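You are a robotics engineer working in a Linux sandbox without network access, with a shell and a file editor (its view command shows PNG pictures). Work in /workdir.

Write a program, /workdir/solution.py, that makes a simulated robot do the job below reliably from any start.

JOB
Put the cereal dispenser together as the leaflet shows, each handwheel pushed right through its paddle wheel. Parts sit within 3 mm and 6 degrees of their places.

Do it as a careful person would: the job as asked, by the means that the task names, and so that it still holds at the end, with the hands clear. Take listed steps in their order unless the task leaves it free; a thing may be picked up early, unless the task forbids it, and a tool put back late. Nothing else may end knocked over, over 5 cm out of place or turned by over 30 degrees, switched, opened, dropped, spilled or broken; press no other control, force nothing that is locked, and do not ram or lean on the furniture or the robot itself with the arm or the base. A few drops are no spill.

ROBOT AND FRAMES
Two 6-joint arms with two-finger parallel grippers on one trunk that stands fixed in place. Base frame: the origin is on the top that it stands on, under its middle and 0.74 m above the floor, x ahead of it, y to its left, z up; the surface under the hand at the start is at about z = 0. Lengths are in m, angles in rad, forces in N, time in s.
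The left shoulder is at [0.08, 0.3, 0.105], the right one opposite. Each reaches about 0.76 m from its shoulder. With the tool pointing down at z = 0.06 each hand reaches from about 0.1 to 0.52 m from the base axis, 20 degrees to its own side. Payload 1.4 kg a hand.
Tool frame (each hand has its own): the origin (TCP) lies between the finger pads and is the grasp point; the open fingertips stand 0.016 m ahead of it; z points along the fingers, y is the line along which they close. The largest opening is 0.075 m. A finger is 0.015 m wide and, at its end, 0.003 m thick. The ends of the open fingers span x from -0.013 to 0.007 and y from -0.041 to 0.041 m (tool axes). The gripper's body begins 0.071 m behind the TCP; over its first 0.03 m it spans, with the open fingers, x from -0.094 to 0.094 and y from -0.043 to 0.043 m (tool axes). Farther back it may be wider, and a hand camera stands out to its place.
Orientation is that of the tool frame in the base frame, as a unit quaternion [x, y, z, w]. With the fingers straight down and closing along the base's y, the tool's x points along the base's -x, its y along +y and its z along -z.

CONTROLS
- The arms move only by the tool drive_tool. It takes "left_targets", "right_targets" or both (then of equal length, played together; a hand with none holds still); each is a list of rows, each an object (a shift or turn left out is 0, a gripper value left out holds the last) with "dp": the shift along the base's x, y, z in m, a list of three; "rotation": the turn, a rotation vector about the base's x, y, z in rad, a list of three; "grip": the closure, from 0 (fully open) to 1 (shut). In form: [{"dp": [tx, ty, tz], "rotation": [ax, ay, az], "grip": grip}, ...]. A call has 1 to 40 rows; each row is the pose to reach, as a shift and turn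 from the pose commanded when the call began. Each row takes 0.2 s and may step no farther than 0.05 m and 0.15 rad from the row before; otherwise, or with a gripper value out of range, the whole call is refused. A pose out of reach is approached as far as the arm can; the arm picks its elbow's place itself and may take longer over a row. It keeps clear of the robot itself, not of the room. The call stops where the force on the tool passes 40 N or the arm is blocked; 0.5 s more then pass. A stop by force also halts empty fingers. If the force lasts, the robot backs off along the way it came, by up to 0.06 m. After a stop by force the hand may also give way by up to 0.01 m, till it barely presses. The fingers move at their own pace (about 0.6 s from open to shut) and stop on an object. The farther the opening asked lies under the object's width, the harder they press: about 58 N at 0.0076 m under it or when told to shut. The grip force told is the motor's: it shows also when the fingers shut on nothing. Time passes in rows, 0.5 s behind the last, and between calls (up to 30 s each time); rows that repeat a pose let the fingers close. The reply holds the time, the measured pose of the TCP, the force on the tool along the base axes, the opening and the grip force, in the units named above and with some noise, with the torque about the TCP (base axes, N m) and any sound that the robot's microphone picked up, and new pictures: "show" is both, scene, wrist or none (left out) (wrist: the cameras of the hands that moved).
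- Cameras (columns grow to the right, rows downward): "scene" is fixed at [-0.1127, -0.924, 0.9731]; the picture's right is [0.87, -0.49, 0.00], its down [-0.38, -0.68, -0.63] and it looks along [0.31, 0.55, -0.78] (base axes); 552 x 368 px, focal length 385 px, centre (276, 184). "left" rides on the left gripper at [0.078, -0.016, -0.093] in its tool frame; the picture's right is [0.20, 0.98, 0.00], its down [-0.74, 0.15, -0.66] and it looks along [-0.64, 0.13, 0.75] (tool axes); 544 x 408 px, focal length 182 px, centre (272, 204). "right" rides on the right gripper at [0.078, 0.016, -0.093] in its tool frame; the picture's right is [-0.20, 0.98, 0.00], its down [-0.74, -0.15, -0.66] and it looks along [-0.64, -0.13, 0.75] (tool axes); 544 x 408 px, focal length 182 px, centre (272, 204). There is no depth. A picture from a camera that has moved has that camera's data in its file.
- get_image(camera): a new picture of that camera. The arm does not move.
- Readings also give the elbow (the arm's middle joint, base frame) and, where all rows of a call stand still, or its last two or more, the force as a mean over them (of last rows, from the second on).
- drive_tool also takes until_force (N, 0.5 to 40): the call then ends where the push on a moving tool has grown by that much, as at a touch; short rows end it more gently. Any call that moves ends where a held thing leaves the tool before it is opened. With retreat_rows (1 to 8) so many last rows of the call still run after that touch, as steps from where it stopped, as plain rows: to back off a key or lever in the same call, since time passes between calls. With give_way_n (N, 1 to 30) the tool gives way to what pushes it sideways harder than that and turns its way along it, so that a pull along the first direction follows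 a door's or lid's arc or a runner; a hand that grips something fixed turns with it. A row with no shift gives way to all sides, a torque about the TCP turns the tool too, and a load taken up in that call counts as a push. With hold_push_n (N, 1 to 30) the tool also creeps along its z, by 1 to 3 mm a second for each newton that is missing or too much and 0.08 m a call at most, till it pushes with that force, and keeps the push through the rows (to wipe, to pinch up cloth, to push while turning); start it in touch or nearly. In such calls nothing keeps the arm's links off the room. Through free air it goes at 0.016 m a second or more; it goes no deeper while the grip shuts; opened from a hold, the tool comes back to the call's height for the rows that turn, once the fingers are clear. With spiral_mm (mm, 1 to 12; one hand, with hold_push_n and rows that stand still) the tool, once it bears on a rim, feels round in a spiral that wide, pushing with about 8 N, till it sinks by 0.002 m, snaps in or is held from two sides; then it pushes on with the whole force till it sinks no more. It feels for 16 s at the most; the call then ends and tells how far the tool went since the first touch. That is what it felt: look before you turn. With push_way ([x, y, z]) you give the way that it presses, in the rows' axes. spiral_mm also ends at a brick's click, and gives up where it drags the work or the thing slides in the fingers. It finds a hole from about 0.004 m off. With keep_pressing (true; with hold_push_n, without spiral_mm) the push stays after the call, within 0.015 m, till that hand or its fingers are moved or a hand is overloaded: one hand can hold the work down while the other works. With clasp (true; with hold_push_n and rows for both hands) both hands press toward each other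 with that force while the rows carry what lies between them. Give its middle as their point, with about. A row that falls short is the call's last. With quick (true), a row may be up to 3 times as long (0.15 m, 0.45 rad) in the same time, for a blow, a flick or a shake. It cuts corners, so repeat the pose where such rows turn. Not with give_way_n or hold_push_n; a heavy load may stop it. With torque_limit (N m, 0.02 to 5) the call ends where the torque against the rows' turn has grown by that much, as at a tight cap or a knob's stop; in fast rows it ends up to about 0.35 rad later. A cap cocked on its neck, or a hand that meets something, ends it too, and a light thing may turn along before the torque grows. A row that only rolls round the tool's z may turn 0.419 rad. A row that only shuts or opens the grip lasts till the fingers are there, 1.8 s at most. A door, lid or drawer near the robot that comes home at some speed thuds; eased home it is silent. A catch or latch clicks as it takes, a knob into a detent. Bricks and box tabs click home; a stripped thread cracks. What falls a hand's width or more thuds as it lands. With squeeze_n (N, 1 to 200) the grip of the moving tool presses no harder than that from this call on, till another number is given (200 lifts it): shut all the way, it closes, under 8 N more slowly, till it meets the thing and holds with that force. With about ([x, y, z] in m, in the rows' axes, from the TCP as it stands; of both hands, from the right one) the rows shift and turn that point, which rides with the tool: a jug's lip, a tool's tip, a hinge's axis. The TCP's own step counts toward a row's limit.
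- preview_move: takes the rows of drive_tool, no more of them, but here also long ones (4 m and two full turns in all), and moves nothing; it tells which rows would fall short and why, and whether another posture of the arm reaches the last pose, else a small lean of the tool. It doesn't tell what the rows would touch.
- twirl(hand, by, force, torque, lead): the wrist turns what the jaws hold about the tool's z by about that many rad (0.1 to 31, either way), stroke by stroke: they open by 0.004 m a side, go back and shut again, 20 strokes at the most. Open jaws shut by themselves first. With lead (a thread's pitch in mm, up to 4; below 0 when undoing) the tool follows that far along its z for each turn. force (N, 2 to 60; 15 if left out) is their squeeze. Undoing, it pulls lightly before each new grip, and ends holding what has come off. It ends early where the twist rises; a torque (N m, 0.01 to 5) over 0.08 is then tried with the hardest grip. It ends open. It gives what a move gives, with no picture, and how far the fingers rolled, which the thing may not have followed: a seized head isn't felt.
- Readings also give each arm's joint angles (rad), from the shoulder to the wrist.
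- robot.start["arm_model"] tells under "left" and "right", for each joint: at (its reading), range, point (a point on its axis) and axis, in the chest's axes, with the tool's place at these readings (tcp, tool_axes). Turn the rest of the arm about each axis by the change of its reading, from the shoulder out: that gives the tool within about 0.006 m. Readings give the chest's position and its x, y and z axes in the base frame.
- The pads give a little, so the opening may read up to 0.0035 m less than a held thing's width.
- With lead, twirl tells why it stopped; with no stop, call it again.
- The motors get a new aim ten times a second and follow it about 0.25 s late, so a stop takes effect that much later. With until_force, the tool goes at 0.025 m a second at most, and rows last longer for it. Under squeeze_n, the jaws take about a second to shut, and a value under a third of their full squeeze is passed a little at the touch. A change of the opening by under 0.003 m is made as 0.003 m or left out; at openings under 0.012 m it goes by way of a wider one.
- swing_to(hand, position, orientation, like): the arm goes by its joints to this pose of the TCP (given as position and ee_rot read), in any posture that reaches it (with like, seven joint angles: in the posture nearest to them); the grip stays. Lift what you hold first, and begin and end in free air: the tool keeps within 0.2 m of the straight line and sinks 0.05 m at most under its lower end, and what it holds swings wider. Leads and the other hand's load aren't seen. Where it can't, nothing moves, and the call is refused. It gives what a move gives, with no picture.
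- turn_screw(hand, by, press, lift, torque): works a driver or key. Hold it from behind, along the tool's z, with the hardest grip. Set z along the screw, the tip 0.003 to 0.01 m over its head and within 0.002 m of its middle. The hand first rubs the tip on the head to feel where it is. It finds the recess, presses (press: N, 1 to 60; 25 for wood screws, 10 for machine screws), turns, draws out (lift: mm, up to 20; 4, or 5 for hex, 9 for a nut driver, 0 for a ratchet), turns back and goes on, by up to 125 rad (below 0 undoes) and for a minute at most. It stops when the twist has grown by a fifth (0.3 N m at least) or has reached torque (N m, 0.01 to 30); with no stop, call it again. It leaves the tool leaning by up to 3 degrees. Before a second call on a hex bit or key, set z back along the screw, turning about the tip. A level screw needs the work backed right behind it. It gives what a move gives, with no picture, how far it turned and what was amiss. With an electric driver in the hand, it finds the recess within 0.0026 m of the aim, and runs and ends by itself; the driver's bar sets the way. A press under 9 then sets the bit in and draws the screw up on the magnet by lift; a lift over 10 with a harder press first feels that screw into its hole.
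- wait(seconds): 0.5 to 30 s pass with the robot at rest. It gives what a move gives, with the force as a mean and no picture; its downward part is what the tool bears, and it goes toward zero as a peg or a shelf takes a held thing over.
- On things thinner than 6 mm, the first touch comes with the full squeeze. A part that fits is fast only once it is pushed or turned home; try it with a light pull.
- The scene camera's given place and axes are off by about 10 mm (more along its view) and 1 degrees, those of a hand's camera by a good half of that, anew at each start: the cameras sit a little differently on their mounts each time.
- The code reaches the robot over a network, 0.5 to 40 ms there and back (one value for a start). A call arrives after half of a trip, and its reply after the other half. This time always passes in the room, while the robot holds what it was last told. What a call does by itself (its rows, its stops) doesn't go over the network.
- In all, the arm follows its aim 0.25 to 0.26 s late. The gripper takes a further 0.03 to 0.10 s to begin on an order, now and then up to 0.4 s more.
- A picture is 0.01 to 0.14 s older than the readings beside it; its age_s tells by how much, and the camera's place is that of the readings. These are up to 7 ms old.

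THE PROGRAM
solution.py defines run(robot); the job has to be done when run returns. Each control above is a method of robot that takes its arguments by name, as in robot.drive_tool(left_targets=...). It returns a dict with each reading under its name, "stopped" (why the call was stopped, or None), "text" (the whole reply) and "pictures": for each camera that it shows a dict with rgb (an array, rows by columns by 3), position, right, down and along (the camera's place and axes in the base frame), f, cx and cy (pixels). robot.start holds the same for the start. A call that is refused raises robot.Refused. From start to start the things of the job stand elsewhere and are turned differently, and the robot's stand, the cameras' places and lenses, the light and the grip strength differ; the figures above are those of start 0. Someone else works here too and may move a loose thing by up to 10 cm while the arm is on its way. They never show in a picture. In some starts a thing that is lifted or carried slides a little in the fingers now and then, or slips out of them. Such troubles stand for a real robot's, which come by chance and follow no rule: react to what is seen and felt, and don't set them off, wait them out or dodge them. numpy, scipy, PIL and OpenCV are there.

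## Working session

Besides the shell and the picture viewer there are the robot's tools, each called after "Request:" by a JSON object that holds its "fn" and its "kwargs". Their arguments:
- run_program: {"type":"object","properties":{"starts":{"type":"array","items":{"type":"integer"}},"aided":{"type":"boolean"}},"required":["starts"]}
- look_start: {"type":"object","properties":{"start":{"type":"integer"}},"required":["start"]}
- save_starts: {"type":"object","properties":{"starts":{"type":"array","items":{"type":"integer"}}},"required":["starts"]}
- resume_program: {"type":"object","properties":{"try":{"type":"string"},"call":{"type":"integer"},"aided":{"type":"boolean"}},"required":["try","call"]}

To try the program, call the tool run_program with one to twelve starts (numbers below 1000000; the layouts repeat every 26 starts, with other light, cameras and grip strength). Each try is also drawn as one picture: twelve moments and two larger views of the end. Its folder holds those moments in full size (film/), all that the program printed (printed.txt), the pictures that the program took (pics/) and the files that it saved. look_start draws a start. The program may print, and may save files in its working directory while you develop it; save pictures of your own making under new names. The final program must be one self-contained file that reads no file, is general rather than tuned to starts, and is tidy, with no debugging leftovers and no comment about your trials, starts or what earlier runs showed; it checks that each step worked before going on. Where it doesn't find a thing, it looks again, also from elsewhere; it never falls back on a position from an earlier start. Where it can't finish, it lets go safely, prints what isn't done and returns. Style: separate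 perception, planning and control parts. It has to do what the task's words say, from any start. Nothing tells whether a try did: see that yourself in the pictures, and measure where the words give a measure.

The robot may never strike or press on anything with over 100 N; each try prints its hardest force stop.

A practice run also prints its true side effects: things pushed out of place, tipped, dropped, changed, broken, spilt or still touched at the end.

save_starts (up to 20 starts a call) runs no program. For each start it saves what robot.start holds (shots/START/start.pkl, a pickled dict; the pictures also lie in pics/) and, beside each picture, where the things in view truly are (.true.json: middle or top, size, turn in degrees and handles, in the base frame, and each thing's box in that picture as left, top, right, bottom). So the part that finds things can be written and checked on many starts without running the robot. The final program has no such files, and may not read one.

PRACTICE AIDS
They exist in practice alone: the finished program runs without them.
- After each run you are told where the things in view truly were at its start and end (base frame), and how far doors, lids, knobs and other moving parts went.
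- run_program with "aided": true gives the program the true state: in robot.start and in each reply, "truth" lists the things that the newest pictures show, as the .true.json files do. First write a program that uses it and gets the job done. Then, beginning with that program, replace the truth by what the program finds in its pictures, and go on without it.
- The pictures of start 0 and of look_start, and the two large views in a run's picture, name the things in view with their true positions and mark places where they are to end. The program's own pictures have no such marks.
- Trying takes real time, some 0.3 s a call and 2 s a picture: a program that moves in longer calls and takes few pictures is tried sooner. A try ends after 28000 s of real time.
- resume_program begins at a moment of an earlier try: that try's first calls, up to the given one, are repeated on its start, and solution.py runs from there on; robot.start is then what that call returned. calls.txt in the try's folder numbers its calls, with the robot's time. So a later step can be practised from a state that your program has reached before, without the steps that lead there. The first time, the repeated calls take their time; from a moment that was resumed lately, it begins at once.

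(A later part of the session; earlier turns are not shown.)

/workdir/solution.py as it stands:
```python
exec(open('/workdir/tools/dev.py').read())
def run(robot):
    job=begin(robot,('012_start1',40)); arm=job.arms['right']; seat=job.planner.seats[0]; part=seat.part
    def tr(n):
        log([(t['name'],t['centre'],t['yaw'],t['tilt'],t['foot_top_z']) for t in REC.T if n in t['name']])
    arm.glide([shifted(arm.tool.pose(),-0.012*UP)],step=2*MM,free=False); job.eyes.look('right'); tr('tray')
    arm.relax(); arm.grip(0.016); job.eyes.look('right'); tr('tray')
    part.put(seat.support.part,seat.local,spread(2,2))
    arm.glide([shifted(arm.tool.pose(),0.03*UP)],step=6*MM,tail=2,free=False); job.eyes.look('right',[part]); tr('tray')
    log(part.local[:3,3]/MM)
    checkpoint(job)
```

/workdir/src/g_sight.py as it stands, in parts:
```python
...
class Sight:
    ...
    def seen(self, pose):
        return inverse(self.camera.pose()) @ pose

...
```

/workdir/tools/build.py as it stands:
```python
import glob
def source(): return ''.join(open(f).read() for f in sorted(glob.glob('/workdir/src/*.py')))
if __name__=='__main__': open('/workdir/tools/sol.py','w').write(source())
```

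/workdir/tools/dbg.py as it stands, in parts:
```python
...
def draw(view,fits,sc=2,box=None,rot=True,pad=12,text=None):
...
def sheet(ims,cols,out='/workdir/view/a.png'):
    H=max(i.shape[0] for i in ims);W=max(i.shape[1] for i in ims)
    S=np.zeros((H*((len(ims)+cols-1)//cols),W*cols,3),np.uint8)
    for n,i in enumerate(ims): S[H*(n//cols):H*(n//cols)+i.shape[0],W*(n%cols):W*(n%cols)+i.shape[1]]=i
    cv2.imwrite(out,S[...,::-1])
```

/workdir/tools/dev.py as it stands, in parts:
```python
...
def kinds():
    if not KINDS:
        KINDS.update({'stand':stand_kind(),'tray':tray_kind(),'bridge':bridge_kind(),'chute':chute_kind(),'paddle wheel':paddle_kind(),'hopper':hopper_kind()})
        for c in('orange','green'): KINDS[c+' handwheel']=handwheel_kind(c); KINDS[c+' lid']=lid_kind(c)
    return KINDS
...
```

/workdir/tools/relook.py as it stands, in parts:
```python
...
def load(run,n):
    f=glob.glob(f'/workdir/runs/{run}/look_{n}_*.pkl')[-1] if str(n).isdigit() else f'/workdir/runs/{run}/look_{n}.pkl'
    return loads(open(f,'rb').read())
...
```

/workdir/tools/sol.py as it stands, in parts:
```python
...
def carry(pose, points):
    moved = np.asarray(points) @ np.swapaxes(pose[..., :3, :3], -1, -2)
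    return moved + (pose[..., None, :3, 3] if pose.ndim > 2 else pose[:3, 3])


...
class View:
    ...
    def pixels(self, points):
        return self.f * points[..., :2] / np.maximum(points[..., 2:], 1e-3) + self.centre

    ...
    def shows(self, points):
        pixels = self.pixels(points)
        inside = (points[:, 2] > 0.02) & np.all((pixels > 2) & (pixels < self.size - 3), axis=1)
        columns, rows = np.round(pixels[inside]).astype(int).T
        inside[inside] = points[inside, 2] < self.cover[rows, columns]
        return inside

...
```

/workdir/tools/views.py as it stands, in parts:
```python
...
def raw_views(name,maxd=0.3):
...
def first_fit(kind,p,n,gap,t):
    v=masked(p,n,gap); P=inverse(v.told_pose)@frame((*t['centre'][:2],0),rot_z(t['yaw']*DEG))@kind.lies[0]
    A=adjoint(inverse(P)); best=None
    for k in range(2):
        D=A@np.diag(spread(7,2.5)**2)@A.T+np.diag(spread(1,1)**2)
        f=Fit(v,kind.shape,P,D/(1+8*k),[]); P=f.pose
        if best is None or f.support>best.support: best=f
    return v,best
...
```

```bash
cd /workdir && export OMP_NUM_THREADS=1 OPENBLAS_NUM_THREADS=1 && python3 tools/build.py && cat tools/dims.py | head -70 && RAW=1 python3 tools/views.py stand 0.3 0,1,2,3 760 | cut -c1-600
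```

```text
# parametric models for measuring
def m_stand(d):
    s=Shape('steel')
    s.block(d['bx'],d['by'],0,d['base'])
    for sx in (-1,1):
        s.block(d['px'],d['py'],d['base'],d['ptop'],at(sx*d['pc']),caps=(0,1),unseen=(0,))
        s.loft([(circle(d['pr']),d['ptop']),(circle(d['pr']),130-d['ch']),(circle(d['pr']-d['ch2']),130)],at(sx*d['pinx']),caps=(0,1),round_sides=True,soft=(1,),unseen=(0,))
        s.block(d['rl'],d['rw'],d['base'],d['base']+d['rh'],at(0,sx*d['ry']),caps=(0,1))
        s.block(d['rw'],d['sl'],d['base'],d['base']+d['rh'],at(sx*d['rx']),caps=(0,1))
        s.mark(square(d['lx'],d['lw']),at(sx*d['lc'],-d['ly'],d['base']+d['lz']))
    return s
def m_bridge(d):
    s=Shape('black'); w,c,f,h=d['w'],d['c'],d['f'],d['h']
    low=[(-140,-w),(-c-f,-w),(-c-f,-36),(-c+f,-36),(-c+f,-d['m']),(c-f,-d['m']),(c-f,-36),(c+f,-36),(c+f,-w),(140,-w)]
    o=np.array(low+[(-x,-y) for x,y in low])
    s.loft([(o,0),(o,12)],solid=False)
    for sx in (-1,1):
        s.loft([(square(h,h),12),(square(h,h),0)],at(sx*c),caps=(1,-1),solid=False)
        s.mark(circle(d['r']),at(sx*d['pinx'],0,12))
        for sy in (-1,1):
            s.plate(f,(36-h)/2,12,at(sx*c,sy*(36+h)/2)); s.plate((f-h)/2,h,12,at(sx*c+sy*(f+h)/2))
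        s.plate((140-c-f)/2,w,12,at(sx*(140+c+f)/2))
    s.plate(c-f,d['m'],12)
    return s
def m_chute(d):
    s=Shape('white'); o=square(d['o'],d['o'],d['cr']); i=square(d['i'],d['i'],0.5); sp=square(d['sp'],d['sp'],1); si=square(d['si'],d['si'],0.5)
    s.loft([(sp,0),(sp,d['sh']),(o,d['sh']),(o,d['top']),(i,d['top']),(i,d['f1']),(si,d['f0']),(si,0)],caps=(0,0),round_sides=True,unseen=(1,5,6))
    for sy in (-1,1):
        s.mark(circle(d['hr'],12),at(0,sy*d['o'],d['hz'],rot_x(-sy*np.pi/2)))
    return s
def m_paddle(d):
    s=Shape('red')
    s.loft([(circle(d['hr']),-d['hl']),(circle(d['hr']),d['hl'])],at(rotation=ALONG_Y),round_sides=True)
    for k in range(6):
        s.block((d['R']-d['hr'])/2,d['t'],-d['vl'],d['vl'],at(rotation=ALONG_Y)@at(rotation=rot_z(k*np.pi/3))@at((d['R']+d['hr'])/2))
    for sy in (-1,1): s.mark(circle(d['br'],12),at(0,sy*d['hl'],0,rot_x(-sy*np.pi/2)))
    return s
def m_wheel(d,colour='green'):
    s=Shape(colour); c=circle
    s.loft([(c(d['R']-d['b']),-42.5),(c(d['R']),-42.5+d['b']),(c(d['R']),d['k']-d['b']),(c(d['R']-d['b']),d['k'])],at(rotation=ALONG_Y),round_sides=True,soft=(0,1,2,3))
    s.loft([(c(d['cr']),d['k']),(c(d['cr']),d['cy'])],at(rotation=ALONG_Y),round_sides=True,soft=(1,),unseen=(0,))
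    s.loft([(c(d['r'],12),d['cy']),(c(d['r'],12),d['tip']-d['ch']),(c(d['r2'],12),d['tip'])],at(rotation=ALONG_Y),round_sides=True,soft=(1,2),unseen=(0,),colour='white')
    return s
def m_lid(d,colour='green'):
    s=Shape(colour)
    s.block(d['lip'],d['lip'],0,d['z0'],unseen=(1,))
    s.block(d['o'],d['o'],d['z0'],d['z1'])
    s.loft([(circle(d['r']),d['z1']),(circle(d['r']),d['top'])],caps=(0,1),round_sides=True)
    return s
def m_tray(d):
    s=Shape('black'); o=square(d['x'],d['y'],d['cr']); i=square(d['x']-d['t'],d['y']-d['t'],max(d['cr']-d['t'],.5)); b=square(d['x']-d['b'],d['y']-d['b'],d['cr'])
    s.loft([(b,0),(o,d['bz']),(o,d['top']),(i,d['top']),(i,d['fl'])],round_sides=True,soft=(0,1,2,3),unseen=(4,))
    return s
def m_hopper(d):
    s=Shape('clear',clear=True); q=lambda a:square(a,a)
    s.loft([(q(d['sp']),0),(q(d['sp']),d['z0']),(q(d['o']),d['z1']),(q(d['o']),d['top']),(q(d['i']),d['top'])],caps=(0,0))
    return s
DIM=dict(
stand=dict(lz=0.3,bx=140,by=62,base=12,px=8,py=25,pc=125,ptop=115,pr=4.5,ch=2,ch2=1.5,pinx=125,rl=80,rw=1.5,rh=4,ry=43.5,rx=104,sl=25,lx=25,lw=6,lc=53,ly=55),
bridge=dict(m=18,w=22,c=53,f=36,h=24,r=6,pinx=125),
chute=dict(o=29,cr=2.5,i=26,sp=22,si=19,sh=12,top=66,f1=26,f0=12,hr=5,hz=42),
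paddle=dict(hr=8,hl=25.5,R=21,t=1.2,vl=20,br=4.5),
wheel=dict(R=17,b=1,k=-23,cr=8,cy=-20,r=4,r2=2,ch=3,tip=42.5),
lid=dict(lip=43,z0=8,z1=12,o=48.5,r=10,top=32),
tray=dict(x=100,y=40,cr=6,t=3,b=2,bz=2,top=20,fl=3),
hopper=dict(sp=25,z0=10,z1=40,o=47.5,i=45,top=130))
MAKE=dict(stand=m_stand,bridge=m_bridge,chute=m_chute,paddle=m_paddle,wheel=m_wheel,lid=m_lid,tray=m_tray,hopper=m_hopper)
[('008s17:14', np.float64(0.5), 806), ('008s0:14', np.float64(0.46), 860), ('007s12:28', np.float64(0.43), 916), ('008s12:14', np.float64(0.44), 887), ('007s9:25', np.float64(0.5), 768), ('008s12:12', np.float64(0.44), 803), ('007s12:27', np.float64(0.5), 646), ('007s9:26', np.float64(0.48), 665), ('007s9:24', np.float64(0.48), 639), ('007s12:26', np.float64(0.44), 696), ('008s0:12', np.float64(0.45), 645), ('005s0:38', np.float64(0.52), 553), ('007s12:20', np.float64(0.48), 572), ('008s7:12', np.float64(0.45), 595), ('008s12:10', np.float64(0.44), 592), ('008s17:12', np.float64(0.5), 483), ('
```

View /workdir/view/a.png

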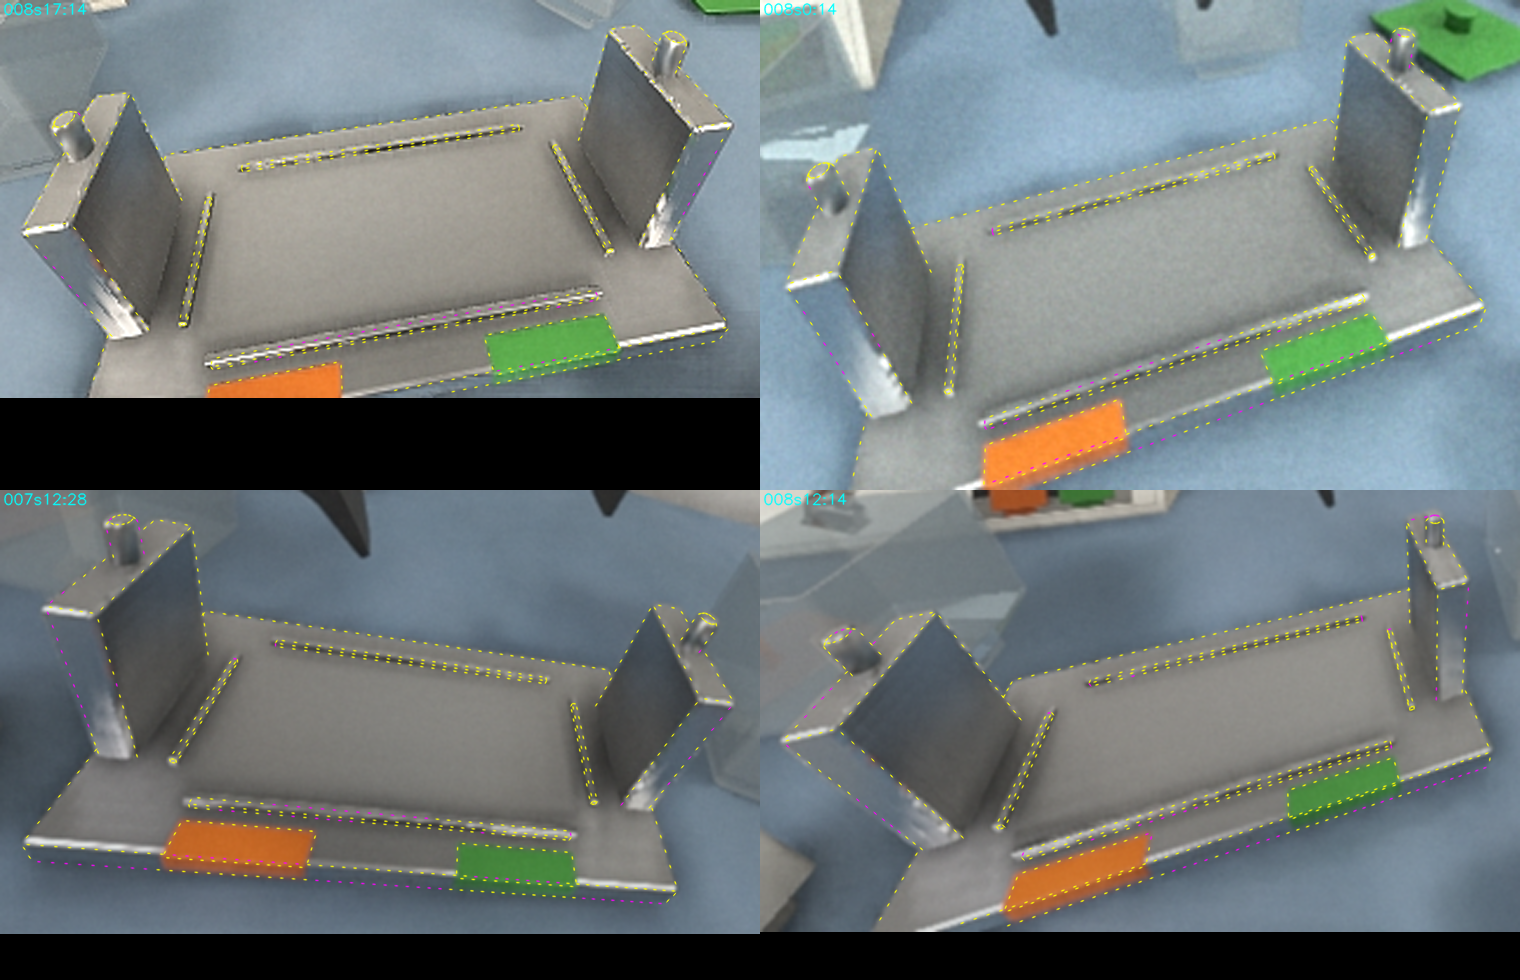

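```bash
cd /workdir && export OMP_NUM_THREADS=1 OPENBLAS_NUM_THREADS=1 && python3 tools/relook.py 012 28,38 1.5 | cut -c1-300
```

```text
28 !br 0.20/19 ch 0.44/18 !orli 0.20/33 !pawh 0.21/18 ho 0.46/114 !ho 0.07/70 tr 0.62/298 st 0.38/204
38 !br 0.16/17 ch 0.38/18 !orli 0.19/29 !pawh 0.15/11 ho 0.47/117 tr 0.57/297 st 0.38/237
```

View /workdir/view/a.png

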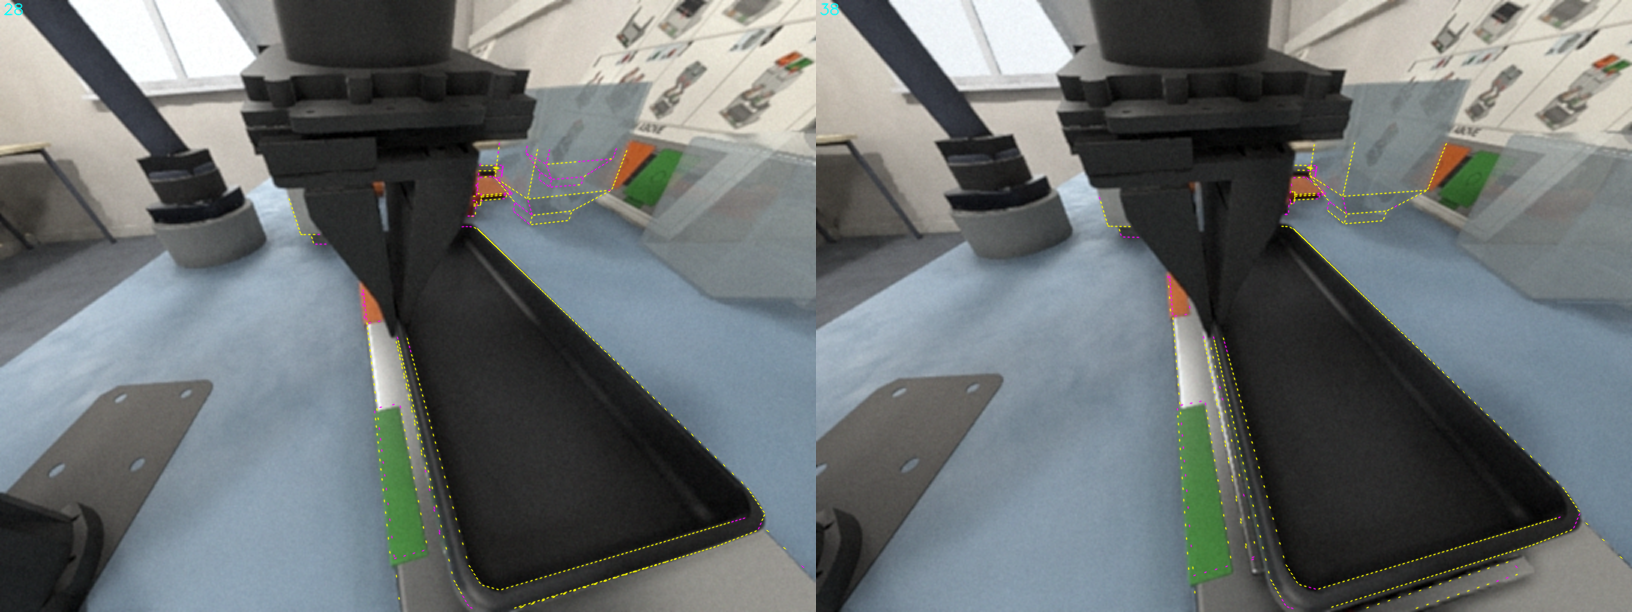

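```bash
cd /workdir && export OMP_NUM_THREADS=1 OPENBLAS_NUM_THREADS=1 && cat > /tmp/z.py <<'E'
exec(open('/workdir/tools/views.py').read().split("if __name__")[0])
kind=kinds()['stand']; res=[]
for p,n,gap,t,tag in raw_views('stand',0.3):
    v,f=first_fit(kind,p,n,gap,t)
    if f.support>.4: res.append((v,f,tag))
def best(pt,k):
    o=[]
    for v,f,tag in res:
        c=carry(f.pose,np.array(pt)*MM)
        if v.shows(c[None])[0] and np.all(v.pixels(c)>25) and np.all(v.pixels(c)<v.size-25): o.append((c[2],v,c,tag))
    o.sort(key=lambda a:a[0]); ims=[]
    for d,v,c,tag in o[:k]:
        px=v.pixels(c).astype(int); r=int(v.f*0.035/d); lo=np.maximum(px-r,0); ims.append(draw(v,[],380,[*lo,*np.minimum(px+r,v.size)],text='%s %.0f'%(tag,d/MM)))
    return ims
sheet(best((85,-48,16),4)+best((-85,-48,16),4)+best((100,35,16),2)+best((128,0,120),2),4)
E
python3 /tmp/z.py
```

```text
(no output)
```

View /workdir/view/a.png

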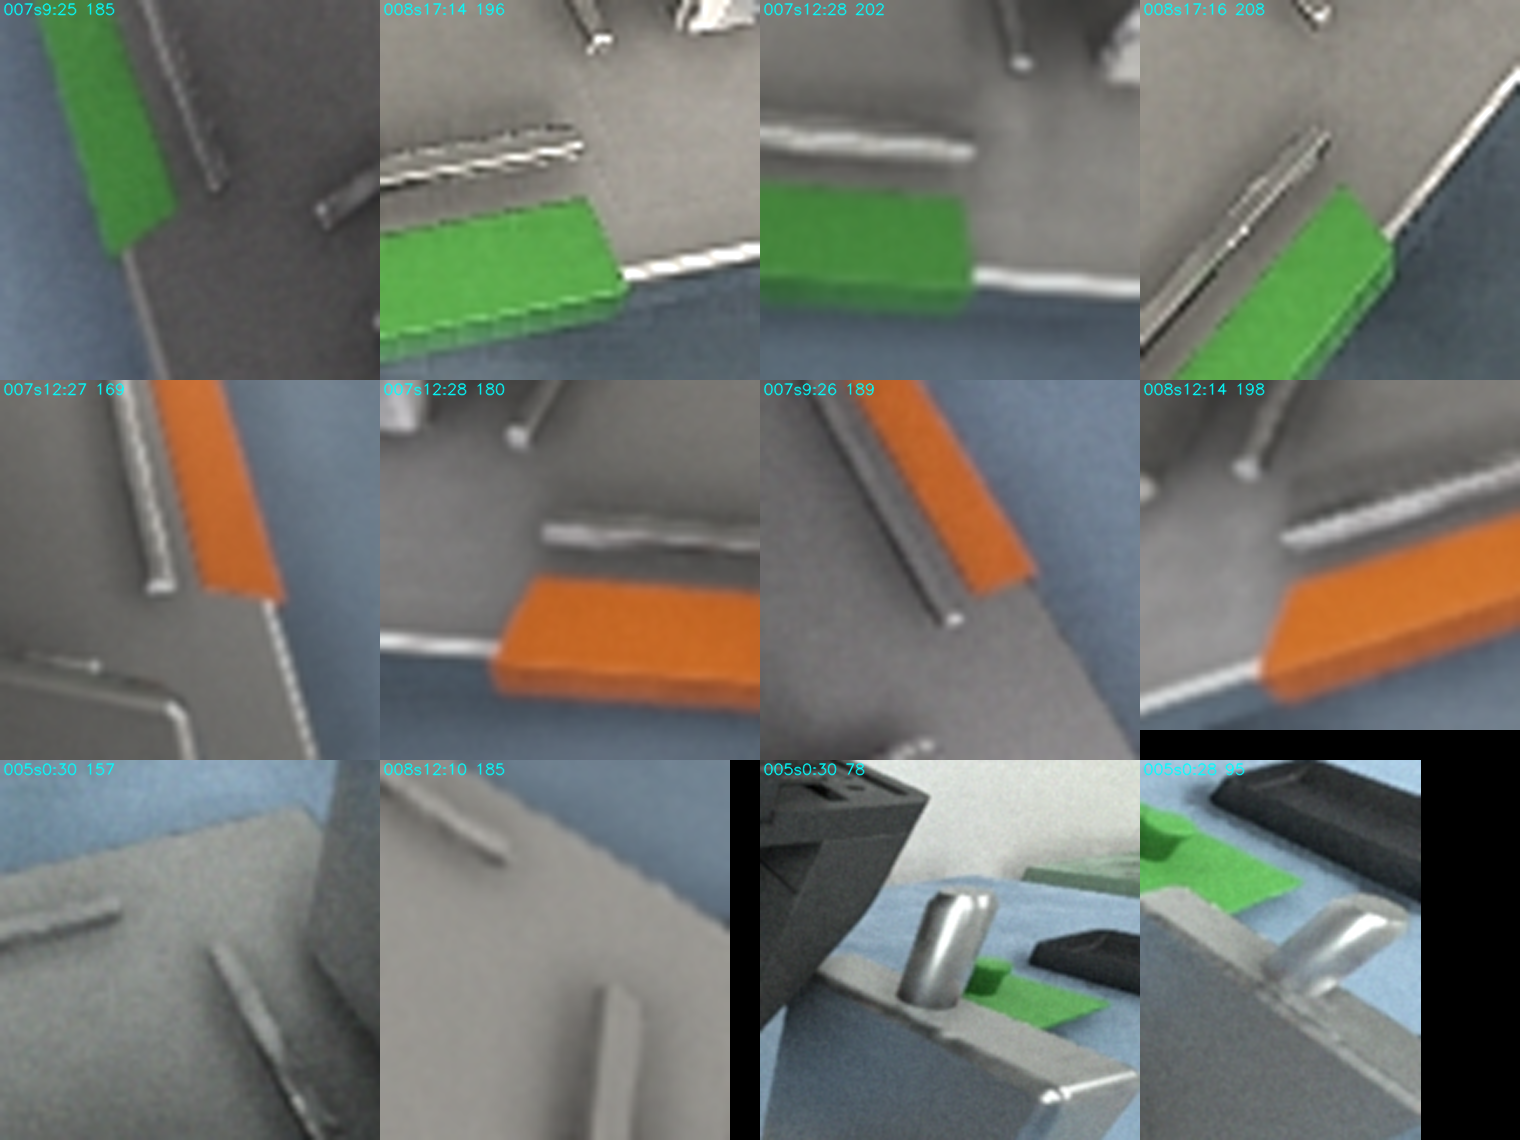

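```bash
cd /workdir && cat tools/meas.py | cut -c1-220; python3 - <<'E'
import pickle,json,glob
T=json.load(open(glob.glob('/workdir/shots/1/pics/*scene*.true.json')[0]))
for t in (T if isinstance(T,list) else T.get('things',T)): print({k:v for k,v in t.items() if k not in('box',)})
E
cat runs/012_start1/solution.py
```

```text
import sys,pickle,time,json
for f in ['old/src0/a_math.py','old/src0/b_shape.py','old/src0/c_arm.py','old/src0/d_fit.py','tools/dims.py']: exec(compile(open('/workdir/'+f).read(),f,'exec'))
np.set_printoptions(precision=3,suppress=True,linewidth=200)
KIND={'dispenser stand':'stand','crumb tray':'tray','dispenser bridge':'bridge','dispenser chute':'chute','paddle wheel':'paddle','cereal hopper':'hopper','orange handwheel':'wheel','green handwheel':'wheel','orange hopp
def mk(kind,name,d=None):
    d=d or DIM[kind]
    return MAKE[kind](d,name.split()[0]) if kind in('wheel','lid') else MAKE[kind](d)
def tpose(t):
    k=KIND[t['name']]; c=t['centre']
    return flat(c[0],c[1],t['yaw']*DEG,{'paddle':0.0188,'wheel':0.017}.get(k,0))
def fmask(view,h):
    m=np.ones((408,544),np.uint8)
    P={'right':[[(215,0),(320,0),(420,85),(400,125),(330,232),(312,232),(300,125),(195,105),(222,245),(205,250),(85,140),(130,60),(170,0)]],
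       'left':[[(215,0),(355,0),(415,70),(450,135),(332,248),(315,245),(338,100),(238,120),(230,215),(208,230),(100,85),(150,30)]]}[h]
    for p in P: cv2.fillPoly(m,[np.array([(543-x,407-y) for x,y in p],np.int32)],0)
    cv2.rectangle(m,(120,320),(420,408),0,-1)
    view.free=m.astype(np.float32)
def draw(view,contours,sc=4,box=None,rot=True,pad=12):
    cs=[c for c in contours if c is not None and len(c.points)]
    if box is None:
        P=np.concatenate([c.pixels for c in cs]); lo=np.maximum(P.min(0)-pad,0).astype(int); hi=np.minimum(P.max(0)+pad,view.size).astype(int)
    else: lo,hi=np.array(box[:2]),np.array(box[2:])
    if sc>20: sc=sc/max(hi-lo)
    im=cv2.resize(view.rgb[lo[1]:hi[1],lo[0]:hi[0]].astype(np.uint8),None,fx=sc,fy=sc,interpolation=cv2.INTER_CUBIC)
    for c in cs:
        good=np.max(c.merits*np.exp(-.5*(c.offsets/.9)**2),1) if hasattr(c,'merits') else np.ones(len(c.points))
        for p,n,g in zip(c.pixels,c.normals,good):
            q=(p-lo+.5)*sc-.5; t=np.array([n[1],-n[0]])*sc*.6
            cv2.line(im,tuple(((q-t)*16).astype(int)),tuple(((q+t)*16).astype(int)),(255,255,0) if g>.15 else (255,0,255),1,cv2.LINE_AA,4)
    return np.ascontiguousarray(im[::-1,::-1]) if rot else im
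def sheet(ims,cols,out):
    H=max(i.shape[0] for i in ims);W=max(i.shape[1] for i in ims)
    S=np.zeros((H*((len(ims)+cols-1)//cols),W*cols,3),np.uint8)
    for n,i in enumerate(ims): S[H*(n//cols):H*(n//cols)+i.shape[0],W*(n%cols):W*(n%cols)+i.shape[1]]=i
    cv2.imwrite(out,S[...,::-1])
def shots(path):
    L=pickle.load(open(path,'rb')); out=[]; last=None
    for i,(tag,r) in enumerate(L):
        if 'right_position' in r: last=r
        for h,p in r.get('pictures',{}).items():
            if h!='scene' and tag!='leaf': out.append(dict(i=i,tag=tag,h=h,pic=p,truth=r['truth'],r=last,qc=r.get('qc')))
    return out
def camfit(s,kinds=None,start=None,maxd=0.45):
    v=View(s['pic']); fmask(v,s['h']); C=v.told_pose
    Lc=np.diag([.006,.006,.006,2.2*DEG,2.2*DEG,2.2*DEG]); bodies=[];names=[]
    for t in s['truth']:
        if t['name'] in KIND:
            k=KIND[t['name']]; T=inverse(C)@tpose(t)
            bodies.append(Body(SH[t['name']],T,None,Lc,fitted=(kinds is None or k in kinds) and norm(T[:3,3])<maxd)); names.append(t['name'])
    f=Fit(v,bodies,6,start); f.names=names; f.cam=nudged(C,Lc@f.unknowns); f.err=Lc@f.unknowns
    return f
SH={n:mk(k,n) for n,k in KIND.items()}
{'name': 'dispenser stand', 'centre': [0.255, -0.199, 0.065], 'size': [0.28, 0.124, 0.13], 'yaw': -81.0, 'tilt': 0, 'foot_top_z': [0.0, 0.13]}
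{'name': 'crumb tray', 'centre': [0.265, -0.661, 0.01], 'size': [0.2, 0.08, 0.02], 'yaw': -3.0, 'tilt': 0, 'foot_top_z': [0.0, 0.02]}
{'name': 'dispenser bridge', 'centre': [0.281, 0.29, 0.006], 'size': [0.28, 0.072, 0.012], 'yaw': -19.0, 'tilt': 0, 'foot_top_z': [0.0, 0.012]}
{'name': 'dispenser chute', 'centre': [0.133, 0.01, 0.033], 'size': [0.058, 0.058, 0.066], 'yaw': -100.0, 'tilt': 0, 'foot_top_z': [0.0, 0.066]}
{'name': 'paddle wheel', 'centre': [0.296, 0.053, 0.019], 'size': [0.042, 0.038, 0.051], 'yaw': -99.0, 'tilt': 90, 'foot_top_z': [0.0, 0.038]}
{'name': 'orange handwheel', 'centre': [0.217, 0.162, 0.017], 'size': [0.034, 0.034, 0.085], 'yaw': -90.0, 'tilt': 90, 'foot_top_z': [0.0, 0.034]}
{'name': 'cereal hopper', 'centre': [0.394, 0.025, 0.065], 'size': [0.095, 0.095, 0.13], 'yaw': -87.0, 'tilt': 0, 'foot_top_z': [0.0, 0.13]}
{'name': 'orange hopper lid', 'centre': [0.33, 0.142, 0.016], 'size': [0.097, 0.097, 0.032], 'yaw': -90.0, 'tilt': 0, 'foot_top_z': [0.0, 0.032]}
{'name': 'dispenser chute', 'centre': [0.166, -0.41, 0.033], 'size': [0.058, 0.058, 0.066], 'yaw': -77.0, 'tilt': 0, 'foot_top_z': [0.0, 0.066]}
{'name': 'paddle wheel', 'centre': [0.135, -0.484, 0.019], 'size': [0.042, 0.038, 0.051], 'yaw': -95.0, 'tilt': 90, 'foot_top_z': [0.0, 0.038]}
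{'name': 'green handwheel', 'centre': [0.217, -0.562, 0.017], 'size': [0.034, 0.034, 0.085], 'yaw': -90.0, 'tilt': 90, 'foot_top_z': [0.0, 0.034]}
{'name': 'cereal hopper', 'centre': [0.431, -0.319, 0.065], 'size': [0.095, 0.095, 0.13], 'yaw': -114.0, 'tilt': 0, 'foot_top_z': [0.0, 0.13]}
{'name': 'green hopper lid', 'centre': [0.403, -0.465, 0.016], 'size': [0.097, 0.097, 0.032], 'yaw': -101.0, 'tilt': 0, 'foot_top_z': [0.0, 0.032]}
{'name': 'dispenser leaflet', 'centre': [0.584, 0.126, 0.133], 'size': [0.42, 0.193, 0.265], 'yaw': -93.0, 'tilt': 0, 'foot_top_z': [0.0, 0.265]}
exec(open('/workdir/tools/dev.py').read())
def run(robot):
    begin(robot); job=Job(REC); job.survey()
    log('known',[short(p) for p in job.world.known()])
    for p in job.world.known(): log(p.name,terr(p,REC.start['truth']+REC.T))
    job.planner=Planner(job.world)
    for k in range(3):
        checkpoint(job)
        m=next(job.planner.moves())
        try: job.carry_out(m)
        except Trouble as t: log('TROUBLE',t); break
    checkpoint(job)
```

```bash
cd /workdir && python3 - <<'E'
import json,glob,numpy as np
R={}
for n in range(26):
    f=glob.glob(f'/workdir/shots/{n}/pics/*.true.json'); seen=set()
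    for g in f:
        T=json.load(open(g))
        for t in (T if isinstance(T,list) else T.get('things',T)):
            k=(t['name'],tuple(t['centre']))
            if k not in seen: seen.add(k); R.setdefault(t['name'],[]).append(t['centre'][:2]+[t['yaw'],n])
for k,v in R.items():
    v=np.array(v); print(k,len(v),v[:,:3].min(0),v[:,:3].max(0))
print(sorted([(round(a,2),round(b,2)) for a,b,_,_ in R['cereal hopper']],key=lambda p:p[1]))
E
```

```text
dispenser stand 25 [  0.191  -0.309 -99.   ] [  0.281  -0.192 -77.   ]
crumb tray 25 [  0.152  -0.808 -32.   ] [ 0.374 -0.656 37.   ]
dispenser bridge 25 [  0.209   0.173 -21.   ] [ 0.328  0.309 19.   ]
dispenser chute 48 [ 9.50e-02 -5.34e-01 -1.25e+02] [ 2.89e-01  1.90e-02 -6.70e+01]
paddle wheel 48 [ 1.02e-01 -6.12e-01 -1.23e+02] [  0.332   0.1   -53.   ]
orange handwheel 25 [ 2.17e-01  6.20e-02 -9.00e+01] [  0.217   0.162 -90.   ]
cereal hopper 50 [   0.316   -0.521 -126.   ] [ 4.58e-01  2.50e-02 -5.90e+01]
orange hopper lid 25 [ 3.30e-01 -1.00e-02 -1.23e+02] [  0.392   0.163 -77.   ]
green handwheel 25 [  0.217  -0.662 -90.   ] [  0.217  -0.562 -90.   ]
green hopper lid 25 [   0.326   -0.661 -116.   ] [  0.442  -0.445 -57.   ]
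dispenser leaflet 25 [ 5.71e-01 -2.10e-02 -9.60e+01] [  0.613   0.208 -85.   ]
card deck 11 [  0.585   0.62  -83.   ] [  0.585   0.62  -83.   ]
[(0.33, -0.52), (0.35, -0.52), (0.32, -0.52), (0.39, -0.51), (0.43, -0.49), (0.46, -0.47), (0.41, -0.47), (0.41, -0.46), (0.43, -0.45), (0.39, -0.44), (0.33, -0.43), (0.4, -0.42), (0.33, -0.42), (0.44, -0.41), (0.34, -0.41), (0.38, -0.39), (0.37, -0.38), (0.38, -0.38), (0.41, -0.34), (0.45, -0.34), (0.43, -0.32), (0.33, -0.32), (0.44, -0.3), (0.37, -0.3), (0.44, -0.29), (0.43, -0.17), (0.42, -0.11), (0.35, -0.11), (0.4, -0.1), (0.4, -0.1), (0.37, -0.09), (0.34, -0.09), (0.37, -0.09), (0.36, -0.08), (0.37, -0.08), (0.33, -0.08), (0.37, -0.08), (0.32, -0.08), (0.36, -0.08), (0.32, -0.07), (0.35, -0.07), (0.41, -0.05), (0.39, -0.03), (0.36, -0.02), (0.39, 0.0), (0.33, 0.01), (0.32, 0.01), (0.33, 0.02), (0.33, 0.02), (0.39, 0.03)]
```

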